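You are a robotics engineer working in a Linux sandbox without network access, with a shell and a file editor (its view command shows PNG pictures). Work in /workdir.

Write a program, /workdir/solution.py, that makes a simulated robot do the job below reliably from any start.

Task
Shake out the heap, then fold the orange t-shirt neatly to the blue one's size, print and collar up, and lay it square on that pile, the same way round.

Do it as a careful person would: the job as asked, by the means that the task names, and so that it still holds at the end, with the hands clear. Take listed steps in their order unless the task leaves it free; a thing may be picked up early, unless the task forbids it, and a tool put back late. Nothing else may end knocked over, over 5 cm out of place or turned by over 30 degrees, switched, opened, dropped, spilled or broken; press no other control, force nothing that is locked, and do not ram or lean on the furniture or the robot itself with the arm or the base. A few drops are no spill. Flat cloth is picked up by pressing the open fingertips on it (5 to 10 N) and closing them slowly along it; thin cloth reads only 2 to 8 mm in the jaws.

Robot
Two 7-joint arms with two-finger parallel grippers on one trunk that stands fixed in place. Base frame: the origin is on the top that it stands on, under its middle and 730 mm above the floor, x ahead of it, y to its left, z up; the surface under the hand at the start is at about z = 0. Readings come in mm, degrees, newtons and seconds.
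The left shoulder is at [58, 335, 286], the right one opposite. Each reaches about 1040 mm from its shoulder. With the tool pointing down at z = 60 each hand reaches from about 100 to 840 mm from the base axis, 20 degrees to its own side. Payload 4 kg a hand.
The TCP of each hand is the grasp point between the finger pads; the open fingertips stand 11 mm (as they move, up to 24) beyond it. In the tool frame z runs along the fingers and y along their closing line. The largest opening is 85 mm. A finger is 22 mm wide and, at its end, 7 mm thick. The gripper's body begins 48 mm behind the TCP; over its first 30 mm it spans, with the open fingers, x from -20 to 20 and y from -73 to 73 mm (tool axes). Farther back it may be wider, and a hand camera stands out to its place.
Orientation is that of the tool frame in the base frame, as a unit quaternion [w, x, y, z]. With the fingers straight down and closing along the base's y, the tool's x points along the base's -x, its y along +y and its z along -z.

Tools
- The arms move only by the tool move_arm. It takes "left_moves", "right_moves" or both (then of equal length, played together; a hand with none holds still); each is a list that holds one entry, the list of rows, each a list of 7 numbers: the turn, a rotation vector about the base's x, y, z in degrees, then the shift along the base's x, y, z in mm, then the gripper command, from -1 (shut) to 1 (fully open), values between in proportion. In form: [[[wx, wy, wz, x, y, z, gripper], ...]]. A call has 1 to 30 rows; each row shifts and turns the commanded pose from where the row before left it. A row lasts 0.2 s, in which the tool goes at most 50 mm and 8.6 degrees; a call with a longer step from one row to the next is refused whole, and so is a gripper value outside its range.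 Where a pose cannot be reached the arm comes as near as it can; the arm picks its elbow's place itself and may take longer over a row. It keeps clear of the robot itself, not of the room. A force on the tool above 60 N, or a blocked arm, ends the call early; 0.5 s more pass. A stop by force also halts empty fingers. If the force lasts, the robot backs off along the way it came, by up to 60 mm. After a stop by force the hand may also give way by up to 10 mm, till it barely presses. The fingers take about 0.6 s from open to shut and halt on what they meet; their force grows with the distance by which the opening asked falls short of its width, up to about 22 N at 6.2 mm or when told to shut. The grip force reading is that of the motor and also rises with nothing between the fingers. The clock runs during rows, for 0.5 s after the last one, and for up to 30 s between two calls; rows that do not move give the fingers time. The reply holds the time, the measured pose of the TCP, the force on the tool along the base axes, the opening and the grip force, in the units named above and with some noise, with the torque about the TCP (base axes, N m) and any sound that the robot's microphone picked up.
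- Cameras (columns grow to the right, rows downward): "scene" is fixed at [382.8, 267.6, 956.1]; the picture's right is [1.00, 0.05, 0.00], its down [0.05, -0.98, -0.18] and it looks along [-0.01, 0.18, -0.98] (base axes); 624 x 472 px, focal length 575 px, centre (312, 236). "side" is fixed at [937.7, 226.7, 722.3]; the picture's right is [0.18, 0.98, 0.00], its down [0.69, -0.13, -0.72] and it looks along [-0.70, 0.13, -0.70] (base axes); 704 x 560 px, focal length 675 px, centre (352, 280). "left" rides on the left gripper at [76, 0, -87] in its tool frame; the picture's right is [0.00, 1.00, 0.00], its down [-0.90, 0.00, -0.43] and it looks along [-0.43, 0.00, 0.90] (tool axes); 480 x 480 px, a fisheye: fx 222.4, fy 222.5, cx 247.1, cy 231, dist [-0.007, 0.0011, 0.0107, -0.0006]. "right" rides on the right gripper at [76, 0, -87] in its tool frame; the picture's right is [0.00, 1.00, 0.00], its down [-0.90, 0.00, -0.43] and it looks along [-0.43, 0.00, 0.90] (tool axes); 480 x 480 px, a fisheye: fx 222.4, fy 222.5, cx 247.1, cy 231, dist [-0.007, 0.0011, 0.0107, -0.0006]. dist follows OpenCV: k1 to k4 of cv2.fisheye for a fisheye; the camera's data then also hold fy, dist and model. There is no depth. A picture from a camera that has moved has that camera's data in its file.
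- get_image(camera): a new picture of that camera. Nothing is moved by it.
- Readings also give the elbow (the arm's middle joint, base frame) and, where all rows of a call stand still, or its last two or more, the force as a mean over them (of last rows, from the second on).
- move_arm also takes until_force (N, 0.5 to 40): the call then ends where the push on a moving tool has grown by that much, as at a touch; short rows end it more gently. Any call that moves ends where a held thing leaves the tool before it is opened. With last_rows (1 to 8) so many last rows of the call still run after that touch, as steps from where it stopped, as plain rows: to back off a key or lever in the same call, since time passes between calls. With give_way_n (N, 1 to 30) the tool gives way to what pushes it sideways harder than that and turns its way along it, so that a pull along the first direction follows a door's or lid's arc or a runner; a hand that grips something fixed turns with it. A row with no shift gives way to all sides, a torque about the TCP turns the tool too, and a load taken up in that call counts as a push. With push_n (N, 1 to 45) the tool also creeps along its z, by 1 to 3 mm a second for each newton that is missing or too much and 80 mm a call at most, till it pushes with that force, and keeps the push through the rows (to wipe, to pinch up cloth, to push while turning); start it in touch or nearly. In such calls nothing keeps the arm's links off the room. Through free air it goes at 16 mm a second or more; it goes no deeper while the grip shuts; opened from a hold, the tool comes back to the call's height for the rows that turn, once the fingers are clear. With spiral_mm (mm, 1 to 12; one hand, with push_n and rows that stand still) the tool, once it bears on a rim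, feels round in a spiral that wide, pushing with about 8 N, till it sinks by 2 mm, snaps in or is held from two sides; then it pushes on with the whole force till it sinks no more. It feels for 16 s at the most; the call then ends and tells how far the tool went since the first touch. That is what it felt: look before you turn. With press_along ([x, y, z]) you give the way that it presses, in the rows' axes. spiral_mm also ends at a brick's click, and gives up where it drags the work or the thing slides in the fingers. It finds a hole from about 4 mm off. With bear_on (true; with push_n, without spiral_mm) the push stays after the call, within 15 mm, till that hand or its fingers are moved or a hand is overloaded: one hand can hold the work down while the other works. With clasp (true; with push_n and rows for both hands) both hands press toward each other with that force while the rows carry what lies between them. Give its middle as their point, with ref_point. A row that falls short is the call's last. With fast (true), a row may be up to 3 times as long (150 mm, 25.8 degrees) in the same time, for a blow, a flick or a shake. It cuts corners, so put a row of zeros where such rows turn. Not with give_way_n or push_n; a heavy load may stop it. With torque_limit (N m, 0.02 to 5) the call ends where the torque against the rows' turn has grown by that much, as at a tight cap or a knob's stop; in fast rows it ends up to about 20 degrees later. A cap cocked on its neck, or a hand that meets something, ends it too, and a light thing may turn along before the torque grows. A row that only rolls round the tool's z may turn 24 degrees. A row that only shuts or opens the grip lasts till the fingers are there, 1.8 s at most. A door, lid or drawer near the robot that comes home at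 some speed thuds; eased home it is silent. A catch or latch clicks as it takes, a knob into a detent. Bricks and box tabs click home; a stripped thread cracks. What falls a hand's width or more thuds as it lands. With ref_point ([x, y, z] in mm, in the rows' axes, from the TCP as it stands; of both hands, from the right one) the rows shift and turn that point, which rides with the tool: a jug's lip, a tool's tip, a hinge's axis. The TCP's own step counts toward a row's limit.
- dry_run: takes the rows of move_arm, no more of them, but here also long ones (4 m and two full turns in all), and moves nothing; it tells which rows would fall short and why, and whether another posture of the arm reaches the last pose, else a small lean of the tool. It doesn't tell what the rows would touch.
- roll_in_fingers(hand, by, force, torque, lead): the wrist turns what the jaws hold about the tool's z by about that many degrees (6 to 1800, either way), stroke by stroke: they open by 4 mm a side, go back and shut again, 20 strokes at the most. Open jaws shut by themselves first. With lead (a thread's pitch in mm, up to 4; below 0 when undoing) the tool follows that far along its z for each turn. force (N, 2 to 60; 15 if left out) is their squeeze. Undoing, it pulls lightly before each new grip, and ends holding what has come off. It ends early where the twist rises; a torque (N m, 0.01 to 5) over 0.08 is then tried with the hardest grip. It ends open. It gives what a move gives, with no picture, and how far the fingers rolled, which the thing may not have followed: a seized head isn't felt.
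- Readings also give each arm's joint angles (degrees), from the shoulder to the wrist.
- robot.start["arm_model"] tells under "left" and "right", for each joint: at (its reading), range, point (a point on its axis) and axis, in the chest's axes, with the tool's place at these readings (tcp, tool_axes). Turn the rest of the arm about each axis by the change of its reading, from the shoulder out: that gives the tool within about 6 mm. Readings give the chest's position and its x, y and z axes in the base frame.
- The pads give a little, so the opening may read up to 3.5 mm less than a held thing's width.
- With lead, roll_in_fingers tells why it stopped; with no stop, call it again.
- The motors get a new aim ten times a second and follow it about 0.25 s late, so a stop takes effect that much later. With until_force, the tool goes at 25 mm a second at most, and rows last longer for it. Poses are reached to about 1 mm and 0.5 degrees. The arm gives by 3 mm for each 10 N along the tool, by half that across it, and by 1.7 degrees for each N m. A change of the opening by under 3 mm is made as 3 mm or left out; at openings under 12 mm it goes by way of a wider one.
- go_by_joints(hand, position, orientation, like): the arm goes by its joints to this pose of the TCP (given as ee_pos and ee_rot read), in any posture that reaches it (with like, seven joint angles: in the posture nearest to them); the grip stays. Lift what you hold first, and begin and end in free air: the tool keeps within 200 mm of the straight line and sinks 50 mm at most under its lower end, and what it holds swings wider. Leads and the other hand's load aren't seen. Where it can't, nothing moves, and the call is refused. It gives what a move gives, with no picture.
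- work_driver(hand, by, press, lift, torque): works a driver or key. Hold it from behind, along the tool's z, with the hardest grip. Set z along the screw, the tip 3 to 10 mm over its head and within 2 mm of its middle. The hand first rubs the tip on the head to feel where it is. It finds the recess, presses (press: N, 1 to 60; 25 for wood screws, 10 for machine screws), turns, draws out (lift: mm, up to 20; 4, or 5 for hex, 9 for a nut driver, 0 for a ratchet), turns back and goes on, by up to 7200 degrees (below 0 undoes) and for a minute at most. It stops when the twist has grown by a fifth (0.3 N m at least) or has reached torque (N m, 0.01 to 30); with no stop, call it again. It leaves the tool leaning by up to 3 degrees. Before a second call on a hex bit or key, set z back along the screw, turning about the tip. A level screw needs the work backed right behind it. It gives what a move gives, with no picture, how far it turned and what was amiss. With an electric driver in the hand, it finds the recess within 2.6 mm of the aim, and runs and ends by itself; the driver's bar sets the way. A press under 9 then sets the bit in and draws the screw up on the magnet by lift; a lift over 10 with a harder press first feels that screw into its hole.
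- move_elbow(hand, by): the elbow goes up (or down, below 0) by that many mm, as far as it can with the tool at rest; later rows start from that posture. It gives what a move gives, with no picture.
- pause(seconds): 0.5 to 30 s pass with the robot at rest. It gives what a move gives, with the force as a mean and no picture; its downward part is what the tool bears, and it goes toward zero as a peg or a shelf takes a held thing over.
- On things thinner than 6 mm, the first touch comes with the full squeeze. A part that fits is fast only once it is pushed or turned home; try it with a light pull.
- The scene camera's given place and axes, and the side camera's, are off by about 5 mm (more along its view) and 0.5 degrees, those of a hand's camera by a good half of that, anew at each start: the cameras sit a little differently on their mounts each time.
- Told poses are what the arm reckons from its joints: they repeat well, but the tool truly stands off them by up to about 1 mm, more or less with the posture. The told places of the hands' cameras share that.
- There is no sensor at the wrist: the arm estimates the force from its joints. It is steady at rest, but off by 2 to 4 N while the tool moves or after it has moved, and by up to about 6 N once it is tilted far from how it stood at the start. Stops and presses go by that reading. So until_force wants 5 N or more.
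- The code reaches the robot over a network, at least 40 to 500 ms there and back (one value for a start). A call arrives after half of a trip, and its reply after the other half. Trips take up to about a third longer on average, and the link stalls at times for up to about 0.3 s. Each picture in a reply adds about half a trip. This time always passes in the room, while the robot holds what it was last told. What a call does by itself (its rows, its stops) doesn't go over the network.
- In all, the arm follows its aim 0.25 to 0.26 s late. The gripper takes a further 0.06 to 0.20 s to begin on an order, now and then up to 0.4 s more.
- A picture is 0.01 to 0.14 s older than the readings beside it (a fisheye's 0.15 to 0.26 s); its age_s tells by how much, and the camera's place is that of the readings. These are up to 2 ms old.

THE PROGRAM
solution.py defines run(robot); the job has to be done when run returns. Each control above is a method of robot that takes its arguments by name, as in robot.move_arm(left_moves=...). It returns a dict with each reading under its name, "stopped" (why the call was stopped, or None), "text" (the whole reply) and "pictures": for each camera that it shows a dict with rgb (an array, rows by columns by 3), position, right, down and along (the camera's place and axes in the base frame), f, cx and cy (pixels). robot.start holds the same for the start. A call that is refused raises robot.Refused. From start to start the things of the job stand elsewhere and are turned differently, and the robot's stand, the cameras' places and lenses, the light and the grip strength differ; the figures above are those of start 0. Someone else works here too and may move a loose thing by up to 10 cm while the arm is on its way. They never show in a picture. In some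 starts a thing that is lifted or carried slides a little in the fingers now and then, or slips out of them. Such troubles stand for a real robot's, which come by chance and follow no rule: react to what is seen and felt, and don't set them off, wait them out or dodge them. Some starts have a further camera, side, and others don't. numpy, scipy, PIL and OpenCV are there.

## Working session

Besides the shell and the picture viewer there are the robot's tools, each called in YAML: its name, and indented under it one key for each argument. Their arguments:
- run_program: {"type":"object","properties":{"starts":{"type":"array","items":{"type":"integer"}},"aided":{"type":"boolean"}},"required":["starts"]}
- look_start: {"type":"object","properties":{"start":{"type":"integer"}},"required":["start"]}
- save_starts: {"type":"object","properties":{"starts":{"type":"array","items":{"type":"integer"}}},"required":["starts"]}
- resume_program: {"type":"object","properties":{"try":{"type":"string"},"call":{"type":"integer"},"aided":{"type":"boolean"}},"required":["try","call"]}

Start 0 reads:
time: 0.0
left_ee_pos: [428.0, 618.2, 311.9]
left_ee_rot: [0.0, 0.0, 1.0, 0.0]
left_ft_force: [0.0, 0.0, 0.0]
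left_wrist_torque: [0.0, 0.0, 0.0]
left_opening: 85.2
left_gripper_force: 0.1
left_joint angles: [-22.4, 22.7, 24.2, 78.5, -9.2, 80.8, -133.5]
left_elbow: [209.7, 398.0, 673.0]
right_ee_pos: [372.7, 48.4, 305.0]
right_ee_rot: [0.0, 0.0, 1.0, 0.0]
right_ft_force: [0.0, 0.0, 0.0]
right_wrist_torque: [0.0, 0.0, 0.0]
right_opening: 85.2
right_gripper_force: 0.1
right_joint angles: [50.3, 25.4, 0.1, 74.0, 0.0, 80.5, 129.7]
right_elbow: [180.0, -194.1, 665.9]
chest position: [0.1, 0.1, 285.8]
chest axes: [[1.0, 0.0, 0.0], [0.0, 1.0, 0.0], [0.0, 0.0, 1.0]]
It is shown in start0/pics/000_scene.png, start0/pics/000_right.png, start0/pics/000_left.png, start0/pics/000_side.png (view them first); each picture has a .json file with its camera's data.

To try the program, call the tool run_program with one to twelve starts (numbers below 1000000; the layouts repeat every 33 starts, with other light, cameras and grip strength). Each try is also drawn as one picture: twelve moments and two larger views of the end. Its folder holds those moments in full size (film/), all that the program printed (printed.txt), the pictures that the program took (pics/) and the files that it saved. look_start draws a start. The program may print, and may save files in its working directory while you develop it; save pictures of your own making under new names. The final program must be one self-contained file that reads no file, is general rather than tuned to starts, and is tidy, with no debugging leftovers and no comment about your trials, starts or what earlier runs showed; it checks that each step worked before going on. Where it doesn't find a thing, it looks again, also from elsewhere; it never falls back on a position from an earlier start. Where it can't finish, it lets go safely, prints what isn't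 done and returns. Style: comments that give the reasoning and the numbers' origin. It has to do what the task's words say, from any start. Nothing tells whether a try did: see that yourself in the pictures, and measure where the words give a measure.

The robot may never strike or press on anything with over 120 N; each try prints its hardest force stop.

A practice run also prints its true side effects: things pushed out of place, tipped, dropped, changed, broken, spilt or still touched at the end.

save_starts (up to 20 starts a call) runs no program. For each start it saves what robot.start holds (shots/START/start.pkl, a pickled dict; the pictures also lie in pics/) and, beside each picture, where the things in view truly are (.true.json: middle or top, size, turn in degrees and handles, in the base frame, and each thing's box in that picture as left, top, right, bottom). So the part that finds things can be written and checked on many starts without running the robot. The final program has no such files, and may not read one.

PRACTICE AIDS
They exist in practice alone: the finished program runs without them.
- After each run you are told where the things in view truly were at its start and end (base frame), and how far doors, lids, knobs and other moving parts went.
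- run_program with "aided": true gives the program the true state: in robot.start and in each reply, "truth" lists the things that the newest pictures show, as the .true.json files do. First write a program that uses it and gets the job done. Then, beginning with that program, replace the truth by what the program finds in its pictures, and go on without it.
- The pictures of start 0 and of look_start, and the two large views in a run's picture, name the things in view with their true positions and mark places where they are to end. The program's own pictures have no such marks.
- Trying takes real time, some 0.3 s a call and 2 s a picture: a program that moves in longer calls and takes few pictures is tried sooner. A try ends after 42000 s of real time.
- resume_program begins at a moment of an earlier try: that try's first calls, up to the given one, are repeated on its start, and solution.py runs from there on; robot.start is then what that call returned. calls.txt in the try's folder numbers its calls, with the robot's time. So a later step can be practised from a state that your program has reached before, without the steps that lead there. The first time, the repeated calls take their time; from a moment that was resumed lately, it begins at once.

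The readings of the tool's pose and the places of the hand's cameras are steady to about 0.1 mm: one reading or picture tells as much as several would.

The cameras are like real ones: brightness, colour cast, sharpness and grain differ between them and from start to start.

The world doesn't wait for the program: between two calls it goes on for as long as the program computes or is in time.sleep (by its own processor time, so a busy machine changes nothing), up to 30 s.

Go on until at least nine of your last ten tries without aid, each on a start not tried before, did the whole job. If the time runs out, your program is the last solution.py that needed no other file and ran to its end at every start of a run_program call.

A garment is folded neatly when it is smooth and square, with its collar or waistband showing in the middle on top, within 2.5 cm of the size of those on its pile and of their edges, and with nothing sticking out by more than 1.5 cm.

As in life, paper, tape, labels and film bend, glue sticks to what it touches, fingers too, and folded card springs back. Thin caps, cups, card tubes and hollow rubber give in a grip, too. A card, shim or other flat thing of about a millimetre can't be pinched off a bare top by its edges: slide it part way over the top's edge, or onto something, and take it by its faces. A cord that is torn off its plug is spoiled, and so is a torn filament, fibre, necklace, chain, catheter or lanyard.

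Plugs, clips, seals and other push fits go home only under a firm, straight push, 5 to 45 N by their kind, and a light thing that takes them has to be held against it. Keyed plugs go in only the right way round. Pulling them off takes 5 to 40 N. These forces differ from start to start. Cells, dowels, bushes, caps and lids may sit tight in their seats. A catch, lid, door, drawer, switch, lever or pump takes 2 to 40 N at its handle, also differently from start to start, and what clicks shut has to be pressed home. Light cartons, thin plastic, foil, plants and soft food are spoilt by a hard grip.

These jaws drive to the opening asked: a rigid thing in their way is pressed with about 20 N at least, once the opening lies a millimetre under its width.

```bash
cd /workdir; ls -laR . | head -50; cat start0/pics/*.json; nproc; free -g; python3 -c "import sys; print(sys.version)"; pip list 2>/dev/null
```

```text
.:
total 16
drwxr-xr-x  4 agent agent 4096 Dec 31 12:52 .
drwxr-xr-x 22 root  root  4096 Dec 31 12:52 ..
drwxr-xr-x  2 agent agent 4096 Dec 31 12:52 pics
drwxr-xr-x  3 agent agent 4096 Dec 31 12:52 start0

./pics:
total 8
drwxr-xr-x 2 agent agent 4096 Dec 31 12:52 .
drwxr-xr-x 4 agent agent 4096 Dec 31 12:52 ..

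./start0:
total 12
drwxr-xr-x 3 agent agent 4096 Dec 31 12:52 .
drwxr-xr-x 4 agent agent 4096 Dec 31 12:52 ..
drwxr-xr-x 2 agent agent 4096 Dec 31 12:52 pics

./start0/pics:
total 1548
drwxr-xr-x 2 agent agent   4096 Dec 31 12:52 .
drwxr-xr-x 3 agent agent   4096 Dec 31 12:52 ..
-rw-r--r-- 1 agent agent    269 Jan  1  1970 000_left.json
-rw-r--r-- 1 agent agent 309577 Jan  1  1970 000_left.png
-rw-r--r-- 1 agent agent    268 Jan  1  1970 000_right.json
-rw-r--r-- 1 agent agent 324928 Jan  1  1970 000_right.png
-rw-r--r-- 1 agent agent    194 Jan  1  1970 000_scene.json
-rw-r--r-- 1 agent agent 412345 Jan  1  1970 000_scene.png
-rw-r--r-- 1 agent agent    191 Jan  1  1970 000_side.json
-rw-r--r-- 1 agent agent 507646 Jan  1  1970 000_side.png
{"position": [352.6, 618.5, 399.0], "right": [-0.0008, 1.0, -0.0009], "down": [0.9031, 0.001, 0.4295], "along": [0.4295, -0.0005, -0.9031], "f": 222.4, "cx": 247.1, "cy": 231.0, "fy": 222.5, "dist": [-0.007, 0.0011, 0.0107, -0.0006], "model": "fisheye", "age_s": 0.156}{"position": [296.4, 49.5, 391.3], "right": [0.0001, 1.0, -0.0002], "down": [0.9027, 0.0001, 0.4305], "along": [0.4305, -0.0002, -0.9026], "f": 222.4, "cx": 247.1, "cy": 231.0, "fy": 222.5, "dist": [-0.007, 0.0011, 0.0107, -0.0006], "model": "fisheye", "age_s": 0.197}{"position": [382.8, 267.6, 956.1], "right": [0.9989, 0.0468, 0.0], "down": [0.0461, -0.9832, -0.1767], "along": [-0.0083, 0.1765, -0.9843], "f": 575.4, "cx": 312.0, "cy": 236.0, "age_s": 0.102}{"position": [937.7, 226.7, 722.3], "right": [0.183, 0.9831, 0.0], "down": [0.6863, -0.1278, -0.716], "along": [-0.7039, 0.1311, -0.6981], "f": 674.8, "cx": 352.0, "cy": 280.0, "age_s": 0.07}2
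               total        used        free      shared  buff/cache   available
Mem:               3           0           3           0           0           3
Swap:              0           0           0
3.13.15 (main, Aug  5 2026, 12:25:43) [GCC 15.3.0]
```

View /workdir/start0/pics/000_scene.png

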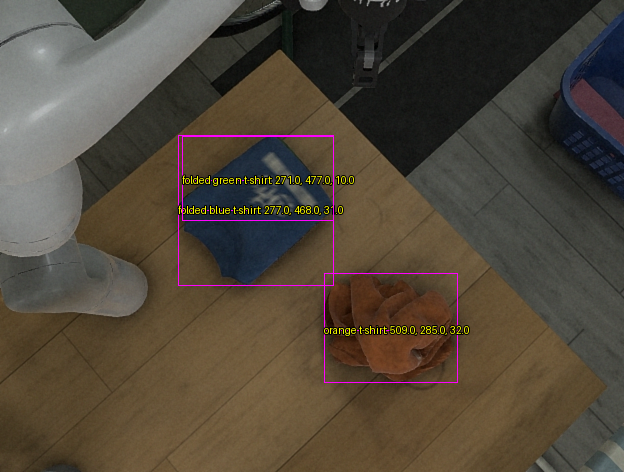

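View /workdir/start0/pics/000_side.png

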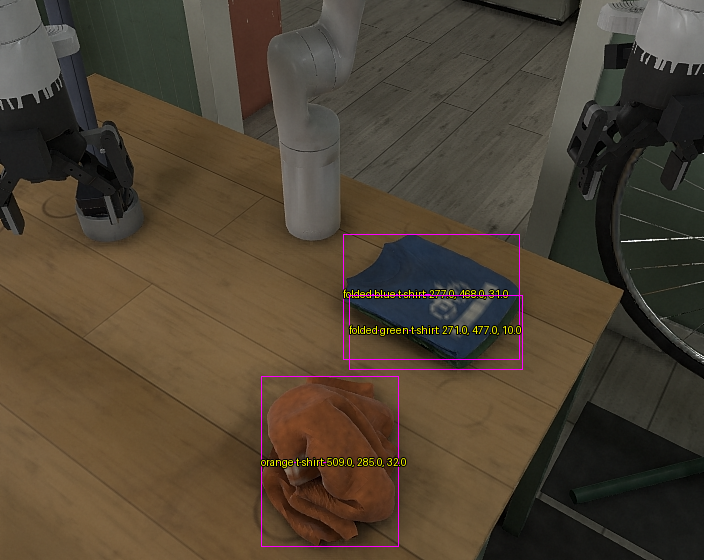

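View /workdir/start0/pics/000_left.png

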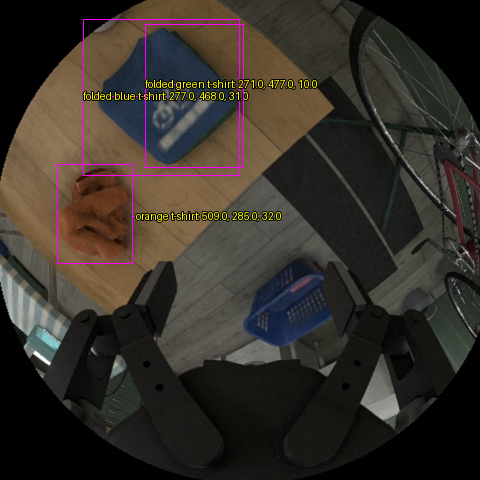

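View /workdir/start0/pics/000_right.png

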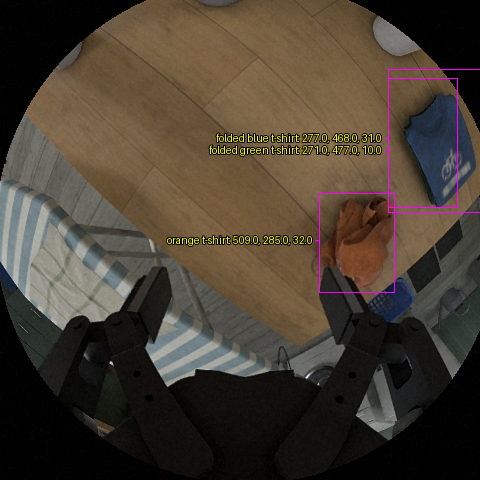

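save_starts:
  starts: [0,1,2,3,4,5,6,7,8,9,10,11,12,13,14,15,16,17,18,19]

```text
shots/0: start.pkl, pics/000_scene.true.json, pics/000_right.true.json, pics/000_left.true.json, pics/000_side.true.json
shots/1: start.pkl, pics/000_scene.true.json, pics/000_right.true.json, pics/000_left.true.json, pics/000_side.true.json
shots/2: start.pkl, pics/000_scene.true.json, pics/000_right.true.json, pics/000_left.true.json, pics/000_side.true.json
shots/3: start.pkl, pics/000_scene.true.json, pics/000_right.true.json, pics/000_left.true.json, pics/000_side.true.json
shots/4: start.pkl, pics/000_scene.true.json, pics/000_right.true.json, pics/000_left.true.json, pics/000_side.true.json
shots/5: start.pkl, pics/000_scene.true.json, pics/000_right.true.json, pics/000_left.true.json, pics/000_side.true.json
shots/6: start.pkl, pics/000_scene.true.json, pics/000_right.true.json, pics/000_left.true.json, pics/000_side.true.json
shots/7: start.pkl, pics/000_scene.true.json, pics/000_right.true.json, pics/000_left.true.json, pics/000_side.true.json
shots/8: start.pkl, pics/000_scene.true.json, pics/000_right.true.json, pics/000_left.true.json, pics/000_side.true.json
shots/9: start.pkl, pics/000_scene.true.json, pics/000_right.true.json, pics/000_left.true.json, pics/000_side.true.json
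shots/10: start.pkl, pics/000_scene.true.json, pics/000_right.true.json, pics/000_left.true.json, pics/000_side.true.json
shots/11: start.pkl, pics/000_scene.true.json, pics/000_right.true.json, pics/000_left.true.json, pics/000_side.true.json
shots/12: start.pkl, pics/000_scene.true.json, pics/000_right.true.json, pics/000_left.true.json, pics/000_side.true.json
shots/13: start.pkl, pics/000_scene.true.json, pics/000_right.true.json, pics/000_left.true.json, pics/000_side.true.json
shots/14: start.pkl, pics/000_scene.true.json, pics/000_right.true.json, pics/000_left.true.json, pics/000_side.true.json
shots/15: start.pkl, pics/000_scene.true.json, pics/000_right.true.json, pics/000_left.true.json, pics/000_side.true.json
shots/16: start.pkl, pics/000_scene.true.json, pics/000_right.true.json, pics/000_left.true.json, pics/000_side.true.json
shots/17: start.pkl, pics/000_scene.true.json, pics/000_right.true.json, pics/000_left.true.json, pics/000_side.true.json
shots/18: start.pkl, pics/000_scene.true.json, pics/000_right.true.json, pics/000_left.true.json, pics/000_side.true.json
shots/19: start.pkl, pics/000_scene.true.json, pics/000_right.true.json, pics/000_left.true.json, pics/000_side.true.json
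```

save_starts:
  starts: [20,21,22,23,24,25,26,27,28,29,30,31,32,33,34,35,36,37,38,39]

```text
shots/20: start.pkl, pics/000_scene.true.json, pics/000_right.true.json, pics/000_left.true.json, pics/000_side.true.json
shots/21: start.pkl, pics/000_scene.true.json, pics/000_right.true.json, pics/000_left.true.json, pics/000_side.true.json
shots/22: start.pkl, pics/000_scene.true.json, pics/000_right.true.json, pics/000_left.true.json, pics/000_side.true.json
shots/23: start.pkl, pics/000_scene.true.json, pics/000_right.true.json, pics/000_left.true.json, pics/000_side.true.json
shots/24: start.pkl, pics/000_scene.true.json, pics/000_right.true.json, pics/000_left.true.json, pics/000_side.true.json
shots/25: start.pkl, pics/000_scene.true.json, pics/000_right.true.json, pics/000_left.true.json, pics/000_side.true.json
shots/26: start.pkl, pics/000_scene.true.json, pics/000_right.true.json, pics/000_left.true.json, pics/000_side.true.json
shots/27: start.pkl, pics/000_scene.true.json, pics/000_right.true.json, pics/000_left.true.json, pics/000_side.true.json
shots/28: start.pkl, pics/000_scene.true.json, pics/000_right.true.json, pics/000_left.true.json, pics/000_side.true.json
shots/29: start.pkl, pics/000_scene.true.json, pics/000_right.true.json, pics/000_left.true.json, pics/000_side.true.json
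shots/30: start.pkl, pics/000_scene.true.json, pics/000_right.true.json, pics/000_left.true.json, pics/000_side.true.json
shots/31: start.pkl, pics/000_scene.true.json, pics/000_right.true.json, pics/000_left.true.json, pics/000_side.true.json
shots/32: start.pkl, pics/000_scene.true.json, pics/000_right.true.json, pics/000_left.true.json, pics/000_side.true.json
shots/33: start.pkl, pics/000_scene.true.json, pics/000_right.true.json, pics/000_left.true.json, pics/000_side.true.json
shots/34: start.pkl, pics/000_scene.true.json, pics/000_right.true.json, pics/000_left.true.json, pics/000_side.true.json
shots/35: start.pkl, pics/000_scene.true.json, pics/000_right.true.json, pics/000_left.true.json, pics/000_side.true.json
shots/36: start.pkl, pics/000_scene.true.json, pics/000_right.true.json, pics/000_left.true.json, pics/000_side.true.json
shots/37: start.pkl, pics/000_scene.true.json, pics/000_right.true.json, pics/000_left.true.json, pics/000_side.true.json
shots/38: start.pkl, pics/000_scene.true.json, pics/000_right.true.json, pics/000_left.true.json, pics/000_side.true.json
shots/39: start.pkl, pics/000_scene.true.json, pics/000_right.true.json, pics/000_left.true.json, pics/000_side.true.json
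```

```bash
cd /workdir; ls shots/0 shots/0/pics; cat shots/0/pics/000_scene.true.json; echo; python3 -c "
import pickle
d=pickle.load(open('shots/0/start.pkl','rb'))
for k,v in d.items():
    if k=='pictures':
        for c,p in v.items(): print(c,{a:(b if a!='rgb' else b.shape) for a,b in p.items()})
    else: print(k,repr(v))
import numpy,scipy,cv2,PIL
print(numpy.__version__,scipy.__version__,cv2.__version__,PIL.__version__)
"; python3 -c "help('modules')" 2>/dev/null | tail -80; which gcc g++ cc clang
```

```text
shots/0:
pics
start.pkl

shots/0/pics:
000_left.json
000_left.png
000_left.true.json
000_right.json
000_right.png
000_right.true.json
000_scene.json
000_scene.png
000_scene.true.json
000_side.json
000_side.png
000_side.true.json
{"time_s": 0.0, "things": [{"name": "orange t-shirt", "centre": [509.0, 285.0, 32.0], "corners": [[408.0, 248.0, 2.0], [589.0, 231.0, 8.0], [597.0, 334.0, 12.0], [415.0, 359.0, 9.0]], "top_z": 112.0, "own_corners": [[557.0, 323.0, 1.0], [512.0, 294.0, 2.0], [423.0, 350.0, 1.0], [593.0, 256.0, 1.0]], "lies_open": 0.2, "neck": [426.0, 245.0, 4.0], "box": [324, 273, 457, 382]}, {"name": "folded blue t-shirt", "centre": [277.0, 468.0, 31.0], "size": [189.0, 229.0, 21.0], "yaw": 133.0, "tilt": 0, "foot_top_z": [21.0, 42.0], "box": [178, 135, 333, 285]}, {"name": "folded green t-shirt", "centre": [271.0, 477.0, 10.0], "size": [189.0, 229.0, 21.0], "yaw": 130.0, "tilt": 0, "foot_top_z": [-2.0, 22.0], "box": [182, 136, 333, 220]}]}
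stopped None
text 'time: 0.0\nleft_ee_pos: [428.0, 618.2, 311.9]\nleft_ee_rot: [0.0, 0.0, 1.0, 0.0]\nleft_ft_force: [0.0, 0.0, 0.0]\nleft_wrist_torque: [0.0, 0.0, 0.0]\nleft_opening: 85.2\nleft_gripper_force: 0.1\nleft_joint angles: [-22.4, 22.7, 24.2, 78.5, -9.2, 80.8, -133.5]\nleft_elbow: [209.7, 398.0, 673.0]\nright_ee_pos: [372.7, 48.4, 305.0]\nright_ee_rot: [0.0, 0.0, 1.0, 0.0]\nright_ft_force: [0.0, 0.0, 0.0]\nright_wrist_torque: [0.0, 0.0, 0.0]\nright_opening: 85.2\nright_gripper_force: 0.1\nright_joint angles: [50.3, 25.4, 0.1, 74.0, 0.0, 80.5, 129.7]\nright_elbow: [180.0, -194.1, 665.9]\nchest position: [0.1, 0.1, 285.8]\nchest axes: [[1.0, 0.0, 0.0], [0.0, 1.0, 0.0], [0.0, 0.0, 1.0]]'
time 0.0
left_ee_pos [428.0, 618.2, 311.9]
left_ee_rot [0.0, 0.0, 1.0, 0.0]
left_ft_force [0.0, 0.0, 0.0]
left_wrist_torque [0.0, 0.0, 0.0]
left_opening 85.2
left_gripper_force 0.1
left_joint angles [-22.4, 22.7, 24.2, 78.5, -9.2, 80.8, -133.5]
left_elbow [209.7, 398.0, 673.0]
right_ee_pos [372.7, 48.4, 305.0]
right_ee_rot [0.0, 0.0, 1.0, 0.0]
right_ft_force [0.0, 0.0, 0.0]
right_wrist_torque [0.0, 0.0, 0.0]
right_opening 85.2
right_gripper_force 0.1
right_joint angles [50.3, 25.4, 0.1, 74.0, 0.0, 80.5, 129.7]
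right_elbow [180.0, -194.1, 665.9]
chest position [0.1, 0.1, 285.8]
chest axes [[1.0, 0.0, 0.0], [0.0, 1.0, 0.0], [0.0, 0.0, 1.0]]
scene {'position': array([382.8, 267.6, 956.1]), 'right': array([0.9989, 0.0468, 0.    ]), 'down': array([ 0.0461, -0.9832, -0.1767]), 'along': array([-0.0083,  0.1765, -0.9843]), 'f': 575.4, 'cx': 312.0, 'cy': 236.0, 'age_s': 0.102, 'rgb': (472, 624, 3)}
right {'position': array([296.4,  49.5, 391.3]), 'right': array([ 1.e-04,  1.e+00, -2.e-04]), 'down': array([9.027e-01, 1.000e-04, 4.305e-01]), 'along': array([ 4.305e-01, -2.000e-04, -9.026e-01]), 'f': 222.4, 'cx': 247.1, 'cy': 231.0, 'fy': 222.5, 'dist': array([-0.007 ,  0.0011,  0.0107, -0.0006]), 'model': 'fisheye', 'age_s': 0.197, 'rgb': (480, 480, 3)}
left {'position': array([352.6, 618.5, 399. ]), 'right': array([-8.e-04,  1.e+00, -9.e-04]), 'down': array([0.9031, 0.001 , 0.4295]), 'along': array([ 4.295e-01, -5.000e-04, -9.031e-01]), 'f': 222.4, 'cx': 247.1, 'cy': 231.0, 'fy': 222.5, 'dist': array([-0.007 ,  0.0011,  0.0107, -0.0006]), 'model': 'fisheye', 'age_s': 0.156, 'rgb': (480, 480, 3)}
side {'position': array([937.7, 226.7, 722.3]), 'right': array([0.183 , 0.9831, 0.    ]), 'down': array([ 0.6863, -0.1278, -0.716 ]), 'along': array([-0.7039,  0.1311, -0.6981]), 'f': 674.8, 'cx': 352.0, 'cy': 280.0, 'age_s': 0.07, 'rgb': (560, 704, 3)}
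arm_model {'left': {'at': [-22.45, 22.67, 24.24, 78.52, -9.24, 80.79, -133.51], 'range': [[-175.0, 175.0], [-126.0, 126.0], [-175.0, 175.0], [2.0, 145.0], [-175.0, 175.0], [-117.0, 117.0], [-175.0, 175.0]], 'point': [[60.0, 330.0, -128.3], [57.9, 335.0, 0.0], [130.5, 371.8, 194.2], [209.9, 398.3, 387.3], [355.9, 543.1, 352.8], [428.0, 618.8, 335.7], [428.1, 618.6, 168.3]], 'axis': [[0.0, 0.0, -1.0], [-0.3818, 0.9242, 0.0], [0.3562, 0.1472, 0.9227], [-0.6983, 0.6981, 0.1582], [0.6794, 0.716, -0.1607], [-0.7254, 0.6883, -0.0002], [-0.0003, -0.0007, -1.0]], 'slides': [False, False, False, False, False, False, False], 'tcp': [428.0, 618.5, 26.2], 'tool_axes': [[-1.0, -0.0003, 0.0003], [-0.0003, 1.0, -0.0007], [-0.0003, -0.0007, -1.0]]}, 'right': {'at': [50.29, 25.42, 0.05, 74.02, 0.01, 80.53, 129.74], 'range': [[-175.0, 175.0], [-126.0, 126.0], [-175.0, 175.0], [2.0, 145.0], [-175.0, 175.0], [-117.0, 117.0], [-175.0, 175.0]], 'point': [[60.0, -330.0, -128.3], [64.1, -333.4, 0.0], [126.7, -268.0, 190.0], [179.5, -194.5, 380.1], [306.1, -32.4, 345.9], [372.9, 48.1, 328.5], [372.8, 48.2, 161.0]], 'axis': [[0.0, 0.0, 1.0], [-0.7692, 0.639, 0.0], [-0.2743, -0.3302, -0.9032], [-0.7687, 0.6396, -0.0004], [-0.6309, -0.7583, 0.164], [-0.7688, 0.6395, -0.0006], [-0.0007, 0.0, 1.0]], 'slides': [False, False, False, False, False, False, False], 'tcp': [372.9, 48.2, 19.0], 'tool_axes': [[-1.0, 0.0004, -0.0007], [0.0004, 1.0, 0.0], [0.0007, 0.0, -1.0]]}}
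2.3.5 1.16.1 4.12.0 12.3.0
__future__          _string             fileinput           resource
__hello__           _strptime           fnmatch             rlcompleter
__phello__          _struct             fractions           robot_link
_abc                _suggestions        fsspec              runpy
_aix_support        _symtable           ftplib              sched
_android_support    _sysconfig          functools           scipy
_apple_support      _sysconfigdata__linux_x86_64-linux-gnu gc                  secrets
_ast                _testbuffer         genericpath         select
_asyncio            _testcapi           getopt              selectors
_bisect             _testclinic         getpass             shelve
_blake2             _testclinic_limited gettext             shlex
_bz2                _testexternalinspection glfw                shutil
_codecs             _testimportmultiple glob                signal
_codecs_cn          _testinternalcapi   graphlib            site
_codecs_hk          _testlimitedcapi    grp                 smtplib
_codecs_iso2022     _testmultiphase     gzip                socket
_codecs_jp          _testsinglephase    hashlib             socketserver
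_codecs_kr          _thread             heapq               sqlite3
_codecs_tw          _threading_local    hmac                sre_compile
_collections        _tokenize           html                sre_constants
_collections_abc    _tracemalloc        http                sre_parse
_colorize           _typing             idlelib             ssl
_compat_pickle      _uuid               imaplib             stat
_compression        _warnings           importlib           statistics
_contextvars        _weakref            importlib_resources string
_csv                _weakrefset         inspect             stringprep
_ctypes             _xxtestfuzz         io                  struct
_ctypes_test        _zoneinfo           ipaddress           subprocess
_curses             abc                 itertools           symtable
_curses_panel       absl                json                sys
_datetime           antigravity         keyword             sysconfig
_dbm                argparse            linecache           syslog
_decimal            array               locale              tabnanny
_elementtree        ast                 logging             tarfile
_functools          asyncio             lzma                tempfile
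_gdbm               atexit              mailbox             termios
_hashlib            base64              marshal             test
_heapq              bdb                 math                textwrap
_imp                binascii            mimetypes           this
_interpchannels     bisect              mmap                threading
_interpqueues       builtins            modulefinder        time
_interpreters       bz2                 mujoco              timeit
_io                 cProfile            multiprocessing     tkinter
_ios_support        calendar            netrc               token
_json               cmath               ntpath              tokenize
_locale             cmd                 nturl2path          tomllib
_lsprof             code                numbers             trace
_lzma               codecs              numpy               traceback
_markupbase         codeop              opcode              tracemalloc
_md5                collections         operator            tty
_multibytecodec     colorsys            optparse            turtle
_multiprocessing    compileall          os                  turtledemo
_opcode             concurrent          pathlib             types
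_opcode_metadata    configparser        pdb                 typing
_operator           contextlib          pickle              typing_extensions
_osx_support        contextvars         pickletools         unicodedata
_pickle             copy                pkgutil             unittest
_posixshmem         copyreg             platform            urllib
_posixsubprocess    csv                 plistlib            uuid
_py_abc             ctypes              poplib              venv
_pydatetime         curses              posix               warnings
_pydecimal          cv2                 posixpath           wave
_pyio               dataclasses         pprint              weakref
_pylong             datetime            profile             webbrowser
_pyrepl             dbm                 pstats              wsgiref
_queue              decimal             pty                 xml
_random             difflib             pwd                 xmlrpc
_sha1               dis                 py_compile          xxlimited
_sha2               doctest             pyclbr              xxlimited_35
_sha3               email               pydoc               xxsubtype
_signal             encodings           pydoc_data          zipapp
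_sitebuiltins       ensurepip           pyexpat             zipfile
_socket             enum                queue               zipimport
_sqlite3            errno               quopri              zipp
_sre                etils               random              zlib
_ssl                faulthandler        re                  zoneinfo

Enter any module name to get more help.  Or, type "modules spam" to search
for modules whose name or summary contain the string "spam".
which: no gcc in (/usr/local/sbin:/usr/local/bin:/usr/sbin:/usr/bin:/sbin:/bin)
which: no g++ in (/usr/local/sbin:/usr/local/bin:/usr/sbin:/usr/bin:/sbin:/bin)
which: no cc in (/usr/local/sbin:/usr/local/bin:/usr/sbin:/usr/bin:/sbin:/bin)
which: no clang in (/usr/local/sbin:/usr/local/bin:/usr/sbin:/usr/bin:/sbin:/bin)
```

```bash
cd /workdir; mkdir -p dev; cat > dev/overview.py <<'E'
import pickle,json,numpy as np,cv2
ims=[]
for s in range(40):
    d=pickle.load(open(f'shots/{s}/start.pkl','rb'))
    t={}
    for c in d['pictures']:
        for x in json.load(open(f'shots/{s}/pics/000_{c}.true.json'))['things']: t[x['name']]=x
    p=d['pictures']['scene']
    print(s,list(d['pictures']),p['position'],p['along'],p['f'],p['rgb'].shape, d['left_ee_pos'],d['right_ee_pos'],d['chest position'],d['arm_model']['left']['point'][0])
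    for n,x in t.items(): print('     ',n,x['centre'],x.get('size'),x.get('yaw'),x.get('lies_open'),x.get('top_z'))
    im=cv2.resize(p['rgb'][...,::-1],(416,315)).copy(); cv2.putText(im,str(s),(5,20),0,0.7,(0,255,255),2); ims.append(im)
for k in range(2):
    cv2.imwrite(f'dev/ov{k}.png',np.vstack([np.hstack(ims[k*20+r*4:k*20+r*4+4]) for r in range(5)]))
E
python3 dev/overview.py
```

```text
0 ['scene', 'right', 'left', 'side'] [382.8 267.6 956.1] [-0.0083  0.1765 -0.9843] 575.4 (472, 624, 3) [428.0, 618.2, 311.9] [372.7, 48.4, 305.0] [0.1, 0.1, 285.8] [60.0, 330.0, -128.3]
      orange t-shirt [509.0, 285.0, 32.0] None None 0.2 112.0
      folded blue t-shirt [277.0, 468.0, 31.0] [189.0, 229.0, 21.0] 133.0 None None
      folded green t-shirt [271.0, 477.0, 10.0] [189.0, 229.0, 21.0] 130.0 None None
1 ['scene', 'right', 'left', 'side'] [650.5 358.4 934.7] [-0.3407 -0.0485 -0.9389] 567.8 (472, 624, 3) [404.5, 610.2, 326.9] [375.4, 27.3, 355.1] [0.0, -0.1, 285.9] [60.0, 330.0, -128.3]
      orange t-shirt [483.0, 505.0, 32.0] None None 0.2 112.0
      folded blue t-shirt [283.0, 642.0, 31.0] [189.0, 229.0, 21.0] 136.0 None None
      folded green t-shirt [277.0, 648.0, 10.0] [189.0, 229.0, 21.0] 133.0 None None
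      linen napkin [615.0, -165.0, 131.0] None None 1.0 134.0
2 ['scene', 'right', 'left', 'side'] [634.8 313.2 879.5] [-0.2756 -0.0373 -0.9605] 648.4 (472, 624, 3) [420.1, 507.8, 299.0] [373.4, 51.6, 319.7] [-0.0, -0.0, 285.8] [60.0, 330.0, -128.3]
      orange t-shirt [578.0, 386.0, 32.0] None None 0.2 112.0
      folded blue t-shirt [297.0, 524.0, 31.0] [189.0, 229.0, 21.0] 154.0 None None
      folded green t-shirt [292.0, 526.0, 10.0] [189.0, 229.0, 21.0] 151.0 None None
3 ['scene', 'right', 'left', 'side'] [592.3 389.3 923.8] [-0.1956 -0.2245 -0.9546] 648.4 (472, 624, 3) [434.6, 615.4, 294.2] [372.5, 52.9, 296.3] [-0.0, -0.0, 285.6] [60.0, 330.0, -128.3]
      orange t-shirt [590.0, 329.0, 32.0] None None 0.2 112.0
      folded blue t-shirt [356.0, 478.0, 31.0] [189.0, 229.0, 21.0] 109.0 None None
      folded green t-shirt [359.0, 484.0, 10.0] [189.0, 229.0, 21.0] 106.0 None None
4 ['scene', 'right', 'left', 'side'] [514.6 224.6 944.6] [-0.2285  0.2178 -0.9489] 648.4 (472, 624, 3) [426.5, 534.7, 344.2] [375.8, 7.7, 350.4] [0.0, -0.1, 285.7] [60.0, 330.0, -128.3]
      orange t-shirt [459.0, 465.0, 32.0] None None 0.2 112.0
      folded blue t-shirt [258.0, 571.0, 31.0] [189.0, 229.0, 21.0] 142.0 None None
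      linen napkin [579.0, -201.0, 131.0] None None 1.0 134.0
      folded green t-shirt [254.0, 573.0, 10.0] [189.0, 229.0, 21.0] 140.0 None None
5 ['scene', 'right', 'left', 'side'] [ 663. -117.  875.] [-0.2948  0.0483 -0.9543] 648.4 (472, 624, 3) [439.2, 135.1, 317.6] [463.7, -283.4, 335.8] [0.1, -0.0, 285.8] [60.0, 330.0, -128.3]
      orange t-shirt [585.0, -95.0, 32.0] None None 0.19 112.0
      folded blue t-shirt [508.0, 177.0, 31.0] [189.0, 229.0, 21.0] 76.0 None None
      folded green t-shirt [512.0, 187.0, 10.0] [189.0, 229.0, 21.0] 74.0 None None
      linen napkin [268.0, -602.0, 131.0] None None 1.0 134.0
      iron [730.0, -600.0, 206.0] [280.0, 115.0, 151.0] -180.0 None None
6 ['scene', 'right', 'left', 'side'] [ 443.3 -347.1  948. ] [-0.0288  0.0917 -0.9954] 590.0 (472, 624, 3) [541.7, -39.2, 298.3] [429.3, -566.5, 328.1] [0.1, 0.0, 286.0] [60.0, 330.0, -128.3]
      orange t-shirt [435.0, -525.0, 32.0] None None 0.19 112.0
      folded blue t-shirt [628.0, -257.0, 31.0] [189.0, 229.0, 21.0] 38.0 None None
      folded green t-shirt [640.0, -248.0, 10.0] [189.0, 229.0, 21.0] 36.0 None None
7 ['scene', 'right', 'left', 'side'] [  25.9 -115.7  831.3] [ 0.4574  0.0602 -0.8872] 648.4 (472, 624, 3) [368.7, 76.2, 328.5] [412.0, -204.5, 355.9] [0.0, 0.1, 285.8] [60.0, 330.0, -128.3]
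      orange t-shirt [432.0, -70.0, 32.0] None None 0.19 112.0
      folded blue t-shirt [326.0, 196.0, 31.0] [189.0, 229.0, 21.0] 76.0 None None
      folded green t-shirt [330.0, 205.0, 10.0] [189.0, 229.0, 21.0] 73.0 None None
      iron heat dial [515.0, -600.0, 209.0] None None None None
8 ['scene', 'right', 'left', 'side'] [ 732.3 -218.   889.8] [-0.4353 -0.0905 -0.8957] 648.4 (472, 624, 3) [457.4, -51.5, 373.0] [420.8, -529.1, 372.3] [0.0, -0.0, 285.8] [60.0, 330.0, -128.3]
      orange t-shirt [545.0, -439.0, 32.0] None None 0.2 112.0
      folded blue t-shirt [637.0, -265.0, 31.0] [189.0, 229.0, 21.0] 42.0 None None
9 ['scene', 'right', 'left', 'side'] [591.9  -5.  909.2] [-0.2075 -0.127  -0.97  ] 648.4 (472, 624, 3) [426.4, 171.8, 314.2] [400.0, -227.0, 364.3] [0.1, -0.0, 286.0] [60.0, 330.0, -128.3]
      orange t-shirt [564.0, -24.0, 32.0] None None 0.19 112.0
      folded blue t-shirt [624.0, 192.0, 31.0] [189.0, 229.0, 21.0] 95.0 None None
      folded green t-shirt [622.0, 198.0, 10.0] [189.0, 229.0, 21.0] 92.0 None None
10 ['scene', 'right', 'left', 'side'] [ 656.4 -260.5  908.3] [-0.5005 -0.0287 -0.8653] 648.4 (472, 624, 3) [455.8, -58.4, 373.1] [352.9, -516.7, 368.3] [0.0, 0.2, 285.9] [60.0, 330.0, -128.3]
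      orange t-shirt [322.0, -376.0, 32.0] None None 0.2 112.0
      folded blue t-shirt [451.0, -195.0, 31.0] [189.0, 229.0, 21.0] 48.0 None None
      folded green t-shirt [455.0, -189.0, 10.0] [189.0, 229.0, 21.0] 46.0 None None
11 ['scene', 'right', 'left', 'side'] [618.6 402.4 940.7] [-0.2546 -0.1002 -0.9618] 635.6 (472, 624, 3) [420.9, 597.2, 299.6] [375.3, 27.2, 360.6] [0.0, -0.1, 285.8] [60.0, 330.0, -128.3]
      orange t-shirt [647.0, 357.0, 32.0] None None 0.19 112.0
      folded blue t-shirt [408.0, 550.0, 31.0] [189.0, 229.0, 21.0] 144.0 None None
      folded green t-shirt [404.0, 551.0, 10.0] [189.0, 229.0, 21.0] 141.0 None None
12 ['scene', 'right', 'left', 'side'] [614.6 400.1 871.1] [-0.3364 -0.2663 -0.9033] 648.4 (472, 624, 3) [379.7, 488.9, 338.6] [375.8, 8.0, 311.0] [-0.0, -0.0, 285.9] [60.0, 330.0, -128.3]
      orange t-shirt [334.0, 354.0, 32.0] None None 0.2 112.0
      linen napkin [544.0, -236.0, 131.0] None None 1.0 134.0
      folded blue t-shirt [215.0, 560.0, 31.0] [189.0, 229.0, 21.0] 131.0 None None
      folded green t-shirt [207.0, 570.0, 10.0] [189.0, 229.0, 21.0] 128.0 None None
13 ['scene', 'right', 'left', 'side'] [569.8 255.1 892.8] [-0.3664  0.0567 -0.9287] 648.4 (472, 624, 3) [345.7, 498.8, 358.8] [372.9, 50.5, 242.9] [0.1, -0.1, 285.8] [60.0, 330.0, -128.3]
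      orange t-shirt [401.0, 431.0, 32.0] None None 0.2 112.0
      linen napkin [544.0, -236.0, 131.0] None None 1.0 134.0
      folded blue t-shirt [229.0, 604.0, 31.0] [189.0, 229.0, 21.0] 148.0 None None
      folded green t-shirt [226.0, 604.0, 10.0] [189.0, 229.0, 21.0] 145.0 None None
14 ['scene', 'right', 'left', 'side'] [205.5 -26.6 890. ] [ 0.3007 -0.0544 -0.9522] 648.4 (472, 624, 3) [430.1, 162.0, 281.0] [449.7, -305.9, 300.9] [-0.0, 0.0, 285.8] [60.0, 330.0, -128.3]
      orange t-shirt [509.0, -83.0, 32.0] None None 0.2 112.0
      folded blue t-shirt [498.0, 231.0, 31.0] [189.0, 229.0, 21.0] 81.0 None None
      folded green t-shirt [501.0, 245.0, 10.0] [189.0, 229.0, 21.0] 79.0 None None
      iron heat dial [615.0, -600.0, 209.0] None None None None
      iron [630.0, -600.0, 206.0] [280.0, 115.0, 151.0] -180.0 None None
      linen napkin [168.0, -602.0, 131.0] None None 1.0 134.0
15 ['scene', 'right', 'left', 'side'] [ 258.3 -244.5  944.3] [ 0.1241  0.0289 -0.9918] 648.4 (472, 624, 3) [457.5, -48.6, 373.0] [413.7, -602.6, 281.9] [-0.1, 0.1, 285.7] [60.0, 330.0, -128.3]
      orange t-shirt [370.0, -421.0, 32.0] None None 0.2 112.0
      folded blue t-shirt [579.0, -203.0, 31.0] [189.0, 229.0, 21.0] 50.0 None None
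      folded green t-shirt [582.0, -197.0, 10.0] [189.0, 229.0, 21.0] 47.0 None None
      iron heat dial [81.0, -859.0, 209.0] None None None None
      iron [92.0, -870.0, 206.0] [280.0, 115.0, 151.0] 135.0 None None
16 ['scene', 'right', 'left', 'side'] [533.6 -90.5 915.6] [-0.1223  0.1382 -0.9828] 648.4 (472, 624, 3) [428.6, 167.4, 309.8] [459.7, -290.1, 348.9] [-0.1, -0.1, 285.8] [60.0, 330.0, -128.3]
      orange t-shirt [575.0, -11.0, 32.0] None None 0.19 112.0
      folded blue t-shirt [582.0, 212.0, 31.0] [189.0, 229.0, 21.0] 76.0 None None
      folded green t-shirt [586.0, 221.0, 10.0] [189.0, 229.0, 21.0] 73.0 None None
      iron heat dial [665.0, -600.0, 209.0] None None None None
      iron [680.0, -600.0, 206.0] [280.0, 115.0, 151.0] -180.0 None None
17 ['scene', 'right', 'left', 'side'] [572.  241.5 919.6] [-0.293   0.0323 -0.9556] 621.8 (472, 624, 3) [368.0, 507.3, 362.4] [375.9, 14.0, 329.2] [-0.1, 0.0, 285.6] [60.0, 330.0, -128.3]
      orange t-shirt [446.0, 237.0, 32.0] None None 0.2 112.0
      folded blue t-shirt [316.0, 461.0, 31.0] [189.0, 229.0, 21.0] 142.0 None None
      folded green t-shirt [312.0, 462.0, 10.0] [189.0, 229.0, 21.0] 140.0 None None
18 ['scene', 'right', 'left', 'side'] [171.8 -73.  891.1] [ 0.3522  0.0208 -0.9357] 648.4 (472, 624, 3) [427.9, 168.4, 349.1] [455.8, -295.6, 312.5] [-0.0, -0.1, 285.7] [60.0, 330.0, -128.3]
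      orange t-shirt [539.0, -37.0, 32.0] None None 0.19 112.0
      folded blue t-shirt [434.0, 218.0, 31.0] [189.0, 229.0, 21.0] 94.0 None None
      folded green t-shirt [432.0, 224.0, 10.0] [189.0, 229.0, 21.0] 92.0 None None
      iron heat dial [615.0, -600.0, 209.0] None None None None
      iron [630.0, -600.0, 206.0] [280.0, 115.0, 151.0] -180.0 None None
19 ['scene', 'right', 'left', 'side'] [ 694.3 -266.6  909.9] [-0.3745 -0.0514 -0.9258] 648.4 (472, 624, 3) [452.5, -84.4, 283.1] [433.3, -457.1, 296.3] [0.0, -0.1, 285.7] [60.0, 330.0, -128.3]
      orange t-shirt [524.0, -539.0, 32.0] None None 0.2 112.0
      folded blue t-shirt [673.0, -215.0, 31.0] [189.0, 229.0, 21.0] 42.0 None None
      folded green t-shirt [682.0, -209.0, 10.0] [189.0, 229.0, 21.0] 39.0 None None
20 ['scene', 'right', 'left', 'side'] [ 283.  -101.5  934.8] [ 0.1016 -0.0211 -0.9946] 558.7 (472, 624, 3) [437.2, 144.3, 297.4] [473.4, -267.6, 321.8] [-0.0, -0.0, 285.7] [60.0, 330.0, -128.3]
      orange t-shirt [435.0, -88.0, 32.0] None None 0.2 112.0
      folded blue t-shirt [379.0, 193.0, 31.0] [189.0, 229.0, 21.0] 83.0 None None
      folded green t-shirt [382.0, 208.0, 10.0] [189.0, 229.0, 21.0] 80.0 None None
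      iron heat dial [515.0, -600.0, 209.0] None None None None
      iron [530.0, -600.0, 206.0] [280.0, 115.0, 151.0] -180.0 None None
21 ['scene', 'right', 'left', 'side'] [461.6  61.2 879.5] [-0.0349 -0.1643 -0.9858] 648.4 (472, 624, 3) [430.3, 162.9, 317.8] [412.0, -203.2, 292.2] [0.1, 0.2, 285.9] [60.0, 330.0, -128.3]
      orange t-shirt [552.0, -114.0, 32.0] None None 0.2 112.0
      folded blue t-shirt [569.0, 221.0, 31.0] [189.0, 229.0, 21.0] 94.0 None None
      folded green t-shirt [568.0, 228.0, 10.0] [189.0, 229.0, 21.0] 91.0 None None
22 ['scene', 'right', 'left', 'side'] [602. 367. 875.] [-0.2865 -0.0982 -0.953 ] 648.4 (472, 624, 3) [422.4, 521.6, 281.5] [372.3, 56.3, 297.5] [-0.1, -0.2, 285.8] [60.0, 330.0, -128.3]
      orange t-shirt [524.0, 428.0, 32.0] None None 0.19 112.0
      folded blue t-shirt [285.0, 554.0, 31.0] [189.0, 229.0, 21.0] 128.0 None None
      folded green t-shirt [276.0, 566.0, 10.0] [189.0, 229.0, 21.0] 125.0 None None
23 ['scene', 'right', 'left', 'side'] [591.8 248.9 858.9] [-0.2926  0.0162 -0.9561] 648.4 (472, 624, 3) [416.9, 467.8, 303.1] [374.0, 43.4, 285.7] [-0.1, 0.1, 285.9] [60.0, 330.0, -128.3]
      orange t-shirt [527.0, 333.0, 32.0] None None 0.2 112.0
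      folded blue t-shirt [325.0, 499.0, 31.0] [189.0, 229.0, 21.0] 150.0 None None
      folded green t-shirt [321.0, 499.0, 10.0] [189.0, 229.0, 21.0] 148.0 None None
24 ['scene', 'right', 'left', 'side'] [ 325.  -290.9  996.1] [-0.0134 -0.2209 -0.9752] 648.4 (472, 624, 3) [459.6, -3.1, 372.7] [434.8, -614.0, 299.5] [-0.1, 0.0, 285.8] [60.0, 330.0, -128.3]
      orange t-shirt [293.0, -495.0, 32.0] None None 0.2 112.0
      folded blue t-shirt [476.0, -270.0, 31.0] [189.0, 229.0, 21.0] 79.0 None None
      folded green t-shirt [482.0, -260.0, 10.0] [189.0, 229.0, 21.0] 77.0 None None
25 ['scene', 'right', 'left', 'side'] [598.2 463.2 881.5] [-0.3743 -0.2225 -0.9002] 648.4 (472, 624, 3) [415.7, 563.4, 302.0] [369.0, 72.6, 299.2] [0.0, 0.1, 285.9] [60.0, 330.0, -128.3]
      orange t-shirt [474.0, 251.0, 32.0] None None 0.2 112.0
      folded blue t-shirt [287.0, 497.0, 31.0] [189.0, 229.0, 21.0] 135.0 None None
      folded green t-shirt [281.0, 505.0, 10.0] [189.0, 229.0, 21.0] 132.0 None None
26 ['scene', 'right', 'left', 'side'] [583.  296.5 924. ] [-0.1813 -0.1375 -0.9738] 648.4 (472, 624, 3) [451.0, 539.3, 284.5] [376.3, 8.6, 317.8] [0.0, -0.0, 285.9] [60.0, 330.0, -128.3]
      orange t-shirt [580.0, 369.0, 32.0] None None 0.2 112.0
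      folded blue t-shirt [279.0, 525.0, 31.0] [189.0, 229.0, 21.0] 118.0 None None
      folded green t-shirt [278.0, 533.0, 10.0] [189.0, 229.0, 21.0] 115.0 None None
      linen napkin [650.0, -272.0, 131.0] None None 1.0 134.0
27 ['scene', 'right', 'left', 'side'] [ 673.3  303.8 1247.1] [-0.2033 -0.0244 -0.9788] 648.4 (472, 624, 3) [352.0, 486.0, 366.9] [373.8, 43.4, 293.1] [0.1, -0.1, 285.7] [60.0, 330.0, -128.3]
      orange t-shirt [601.0, 377.0, 32.0] None None 0.2 112.0
      folded blue t-shirt [377.0, 584.0, 31.0] [189.0, 229.0, 21.0] 152.0 None None
      folded green t-shirt [373.0, 585.0, 10.0] [189.0, 229.0, 21.0] 149.0 None None
      linen napkin [686.0, -236.0, 131.0] None None 1.0 134.0
28 ['scene', 'right', 'left', 'side'] [131.  229.8 856.4] [ 0.3297 -0.0064 -0.9441] 648.4 (472, 624, 3) [420.8, 468.1, 342.6] [368.7, 74.7, 369.1] [-0.0, 0.2, 285.7] [60.0, 330.0, -128.3]
      orange t-shirt [463.0, 362.0, 32.0] None None 0.2 112.0
      folded blue t-shirt [164.0, 519.0, 31.0] [189.0, 229.0, 21.0] 106.0 None None
      folded green t-shirt [168.0, 525.0, 10.0] [189.0, 229.0, 21.0] 103.0 None None
      linen napkin [544.0, -236.0, 131.0] None None 1.0 134.0
29 ['scene', 'right', 'left', 'side'] [249.3 175.9 907.3] [ 0.1996  0.0333 -0.9793] 648.4 (472, 624, 3) [408.4, 463.6, 346.3] [376.1, 12.6, 358.1] [0.2, 0.1, 285.9] [60.0, 330.0, -128.3]
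      orange t-shirt [477.0, 298.0, 32.0] None None 0.2 112.0
      folded blue t-shirt [290.0, 406.0, 31.0] [189.0, 229.0, 21.0] 154.0 None None
      folded green t-shirt [285.0, 408.0, 10.0] [189.0, 229.0, 21.0] 151.0 None None
30 ['scene', 'right', 'left', 'side'] [602.  209.2 888.6] [-0.3569  0.0449 -0.9331] 647.3 (472, 624, 3) [425.4, 460.4, 339.3] [376.5, 12.1, 347.9] [0.1, -0.1, 285.6] [60.0, 330.0, -128.3]
      orange t-shirt [479.0, 281.0, 32.0] None None 0.19 112.0
      folded blue t-shirt [208.0, 465.0, 31.0] [189.0, 229.0, 21.0] 140.0 None None
      folded green t-shirt [203.0, 467.0, 10.0] [189.0, 229.0, 21.0] 138.0 None None
31 ['scene', 'right', 'left', 'side'] [673.8 172.8 880.3] [-0.3124  0.1086 -0.9437] 627.4 (472, 624, 3) [471.1, 511.3, 314.5] [377.2, 10.4, 294.7] [0.1, -0.0, 285.7] [60.0, 330.0, -128.3]
      orange t-shirt [609.0, 302.0, 32.0] None None 0.2 112.0
      folded blue t-shirt [270.0, 473.0, 31.0] [189.0, 229.0, 21.0] 140.0 None None
      folded green t-shirt [265.0, 475.0, 10.0] [189.0, 229.0, 21.0] 138.0 None None
32 ['scene', 'right', 'left', 'side'] [140.4 -99.3 837.4] [ 0.4282  0.0257 -0.9033] 648.4 (472, 624, 3) [367.7, 79.7, 329.7] [480.2, -254.7, 332.0] [0.1, -0.1, 285.8] [60.0, 330.0, -128.3]
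      orange t-shirt [512.0, -15.0, 32.0] None None 0.2 112.0
      folded blue t-shirt [429.0, 191.0, 31.0] [189.0, 229.0, 21.0] 116.0 None None
      folded green t-shirt [427.0, 201.0, 10.0] [189.0, 229.0, 21.0] 114.0 None None
      iron heat dial [615.0, -600.0, 209.0] None None None None
      iron [630.0, -600.0, 206.0] [280.0, 115.0, 151.0] -180.0 None None
33 ['scene', 'right', 'left', 'side'] [676.1 440.8 906.1] [-0.4255 -0.1092 -0.8984] 604.3 (472, 624, 3) [411.4, 629.7, 342.5] [370.6, 65.0, 322.6] [0.1, 0.0, 285.9] [60.0, 330.0, -128.3]
      orange t-shirt [509.0, 285.0, 32.0] None None 0.2 112.0
      folded blue t-shirt [277.0, 468.0, 31.0] [189.0, 229.0, 21.0] 133.0 None None
      folded green t-shirt [271.0, 477.0, 10.0] [189.0, 229.0, 21.0] 130.0 None None
34 ['scene', 'right', 'left', 'side'] [659.9 377.6 901.4] [-0.3318 -0.1225 -0.9354] 648.4 (472, 624, 3) [435.8, 513.5, 290.1] [375.0, 20.6, 273.8] [0.0, 0.1, 285.7] [60.0, 330.0, -128.3]
      orange t-shirt [483.0, 505.0, 32.0] None None 0.2 112.0
      folded blue t-shirt [283.0, 642.0, 31.0] [189.0, 229.0, 21.0] 136.0 None None
      linen napkin [615.0, -165.0, 131.0] None None 1.0 134.0
      folded green t-shirt [277.0, 648.0, 10.0] [189.0, 229.0, 21.0] 133.0 None None
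35 ['scene', 'right', 'left', 'side'] [437.  399.9 954.4] [ 0.0245 -0.2564 -0.9663] 648.4 (472, 624, 3) [455.7, 599.7, 301.9] [375.1, 24.3, 269.6] [-0.0, 0.1, 285.9] [60.0, 330.0, -128.3]
      orange t-shirt [578.0, 386.0, 32.0] None None 0.2 112.0
      folded blue t-shirt [297.0, 524.0, 31.0] [189.0, 229.0, 21.0] 154.0 None None
      folded green t-shirt [292.0, 526.0, 10.0] [189.0, 229.0, 21.0] 151.0 None None
      linen napkin [686.0, -236.0, 131.0] None None 1.0 134.0
36 ['scene', 'right', 'left', 'side'] [ 749.   280.6 1263.2] [-0.2536  0.0301 -0.9668] 648.4 (472, 624, 3) [432.7, 615.5, 263.6] [372.3, 53.0, 347.8] [0.1, -0.2, 285.7] [60.0, 330.0, -128.3]
      orange t-shirt [590.0, 329.0, 32.0] None None 0.2 112.0
      folded blue t-shirt [356.0, 478.0, 31.0] [189.0, 229.0, 21.0] 109.0 None None
      folded green t-shirt [359.0, 484.0, 10.0] [189.0, 229.0, 21.0] 106.0 None None
37 ['scene', 'right', 'left', 'side'] [185.7 197.1 897.4] [ 0.307   0.053  -0.9502] 648.4 (472, 624, 3) [418.2, 467.4, 281.1] [375.4, 21.9, 308.9] [0.0, -0.0, 285.7] [60.0, 330.0, -128.3]
      orange t-shirt [459.0, 465.0, 32.0] None None 0.2 112.0
      folded blue t-shirt [258.0, 571.0, 31.0] [189.0, 229.0, 21.0] 142.0 None None
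      folded green t-shirt [253.0, 573.0, 10.0] [189.0, 229.0, 21.0] 140.0 None None
      linen napkin [579.0, -201.0, 131.0] None None 1.0 134.0
38 ['scene', 'right', 'left', 'side'] [700.2  78.2 861.3] [-0.3227 -0.2633 -0.9091] 648.4 (472, 624, 3) [427.8, 168.5, 283.0] [451.4, -302.5, 306.7] [0.1, 0.0, 285.9] [60.0, 330.0, -128.3]
      orange t-shirt [585.0, -95.0, 32.0] None None 0.19 112.0
      folded blue t-shirt [508.0, 177.0, 31.0] [189.0, 229.0, 21.0] 76.0 None None
      folded green t-shirt [512.0, 187.0, 10.0] [189.0, 229.0, 21.0] 74.0 None None
      linen napkin [268.0, -602.0, 131.0] None None 1.0 134.0
      iron [730.0, -600.0, 206.0] [280.0, 115.0, 151.0] -180.0 None None
39 ['scene', 'right', 'left', 'side'] [ 789.8 -286.8  909.5] [-0.5029  0.0642 -0.8619] 648.4 (472, 624, 3) [542.7, -7.3, 304.4] [418.1, -467.2, 324.6] [-0.0, 0.0, 285.6] [60.0, 330.0, -128.3]
      orange t-shirt [435.0, -525.0, 32.0] None None 0.19 112.0
      folded blue t-shirt [628.0, -257.0, 31.0] [189.0, 229.0, 21.0] 38.0 None None
      folded green t-shirt [640.0, -248.0, 10.0] [189.0, 229.0, 21.0] 36.0 None None
```

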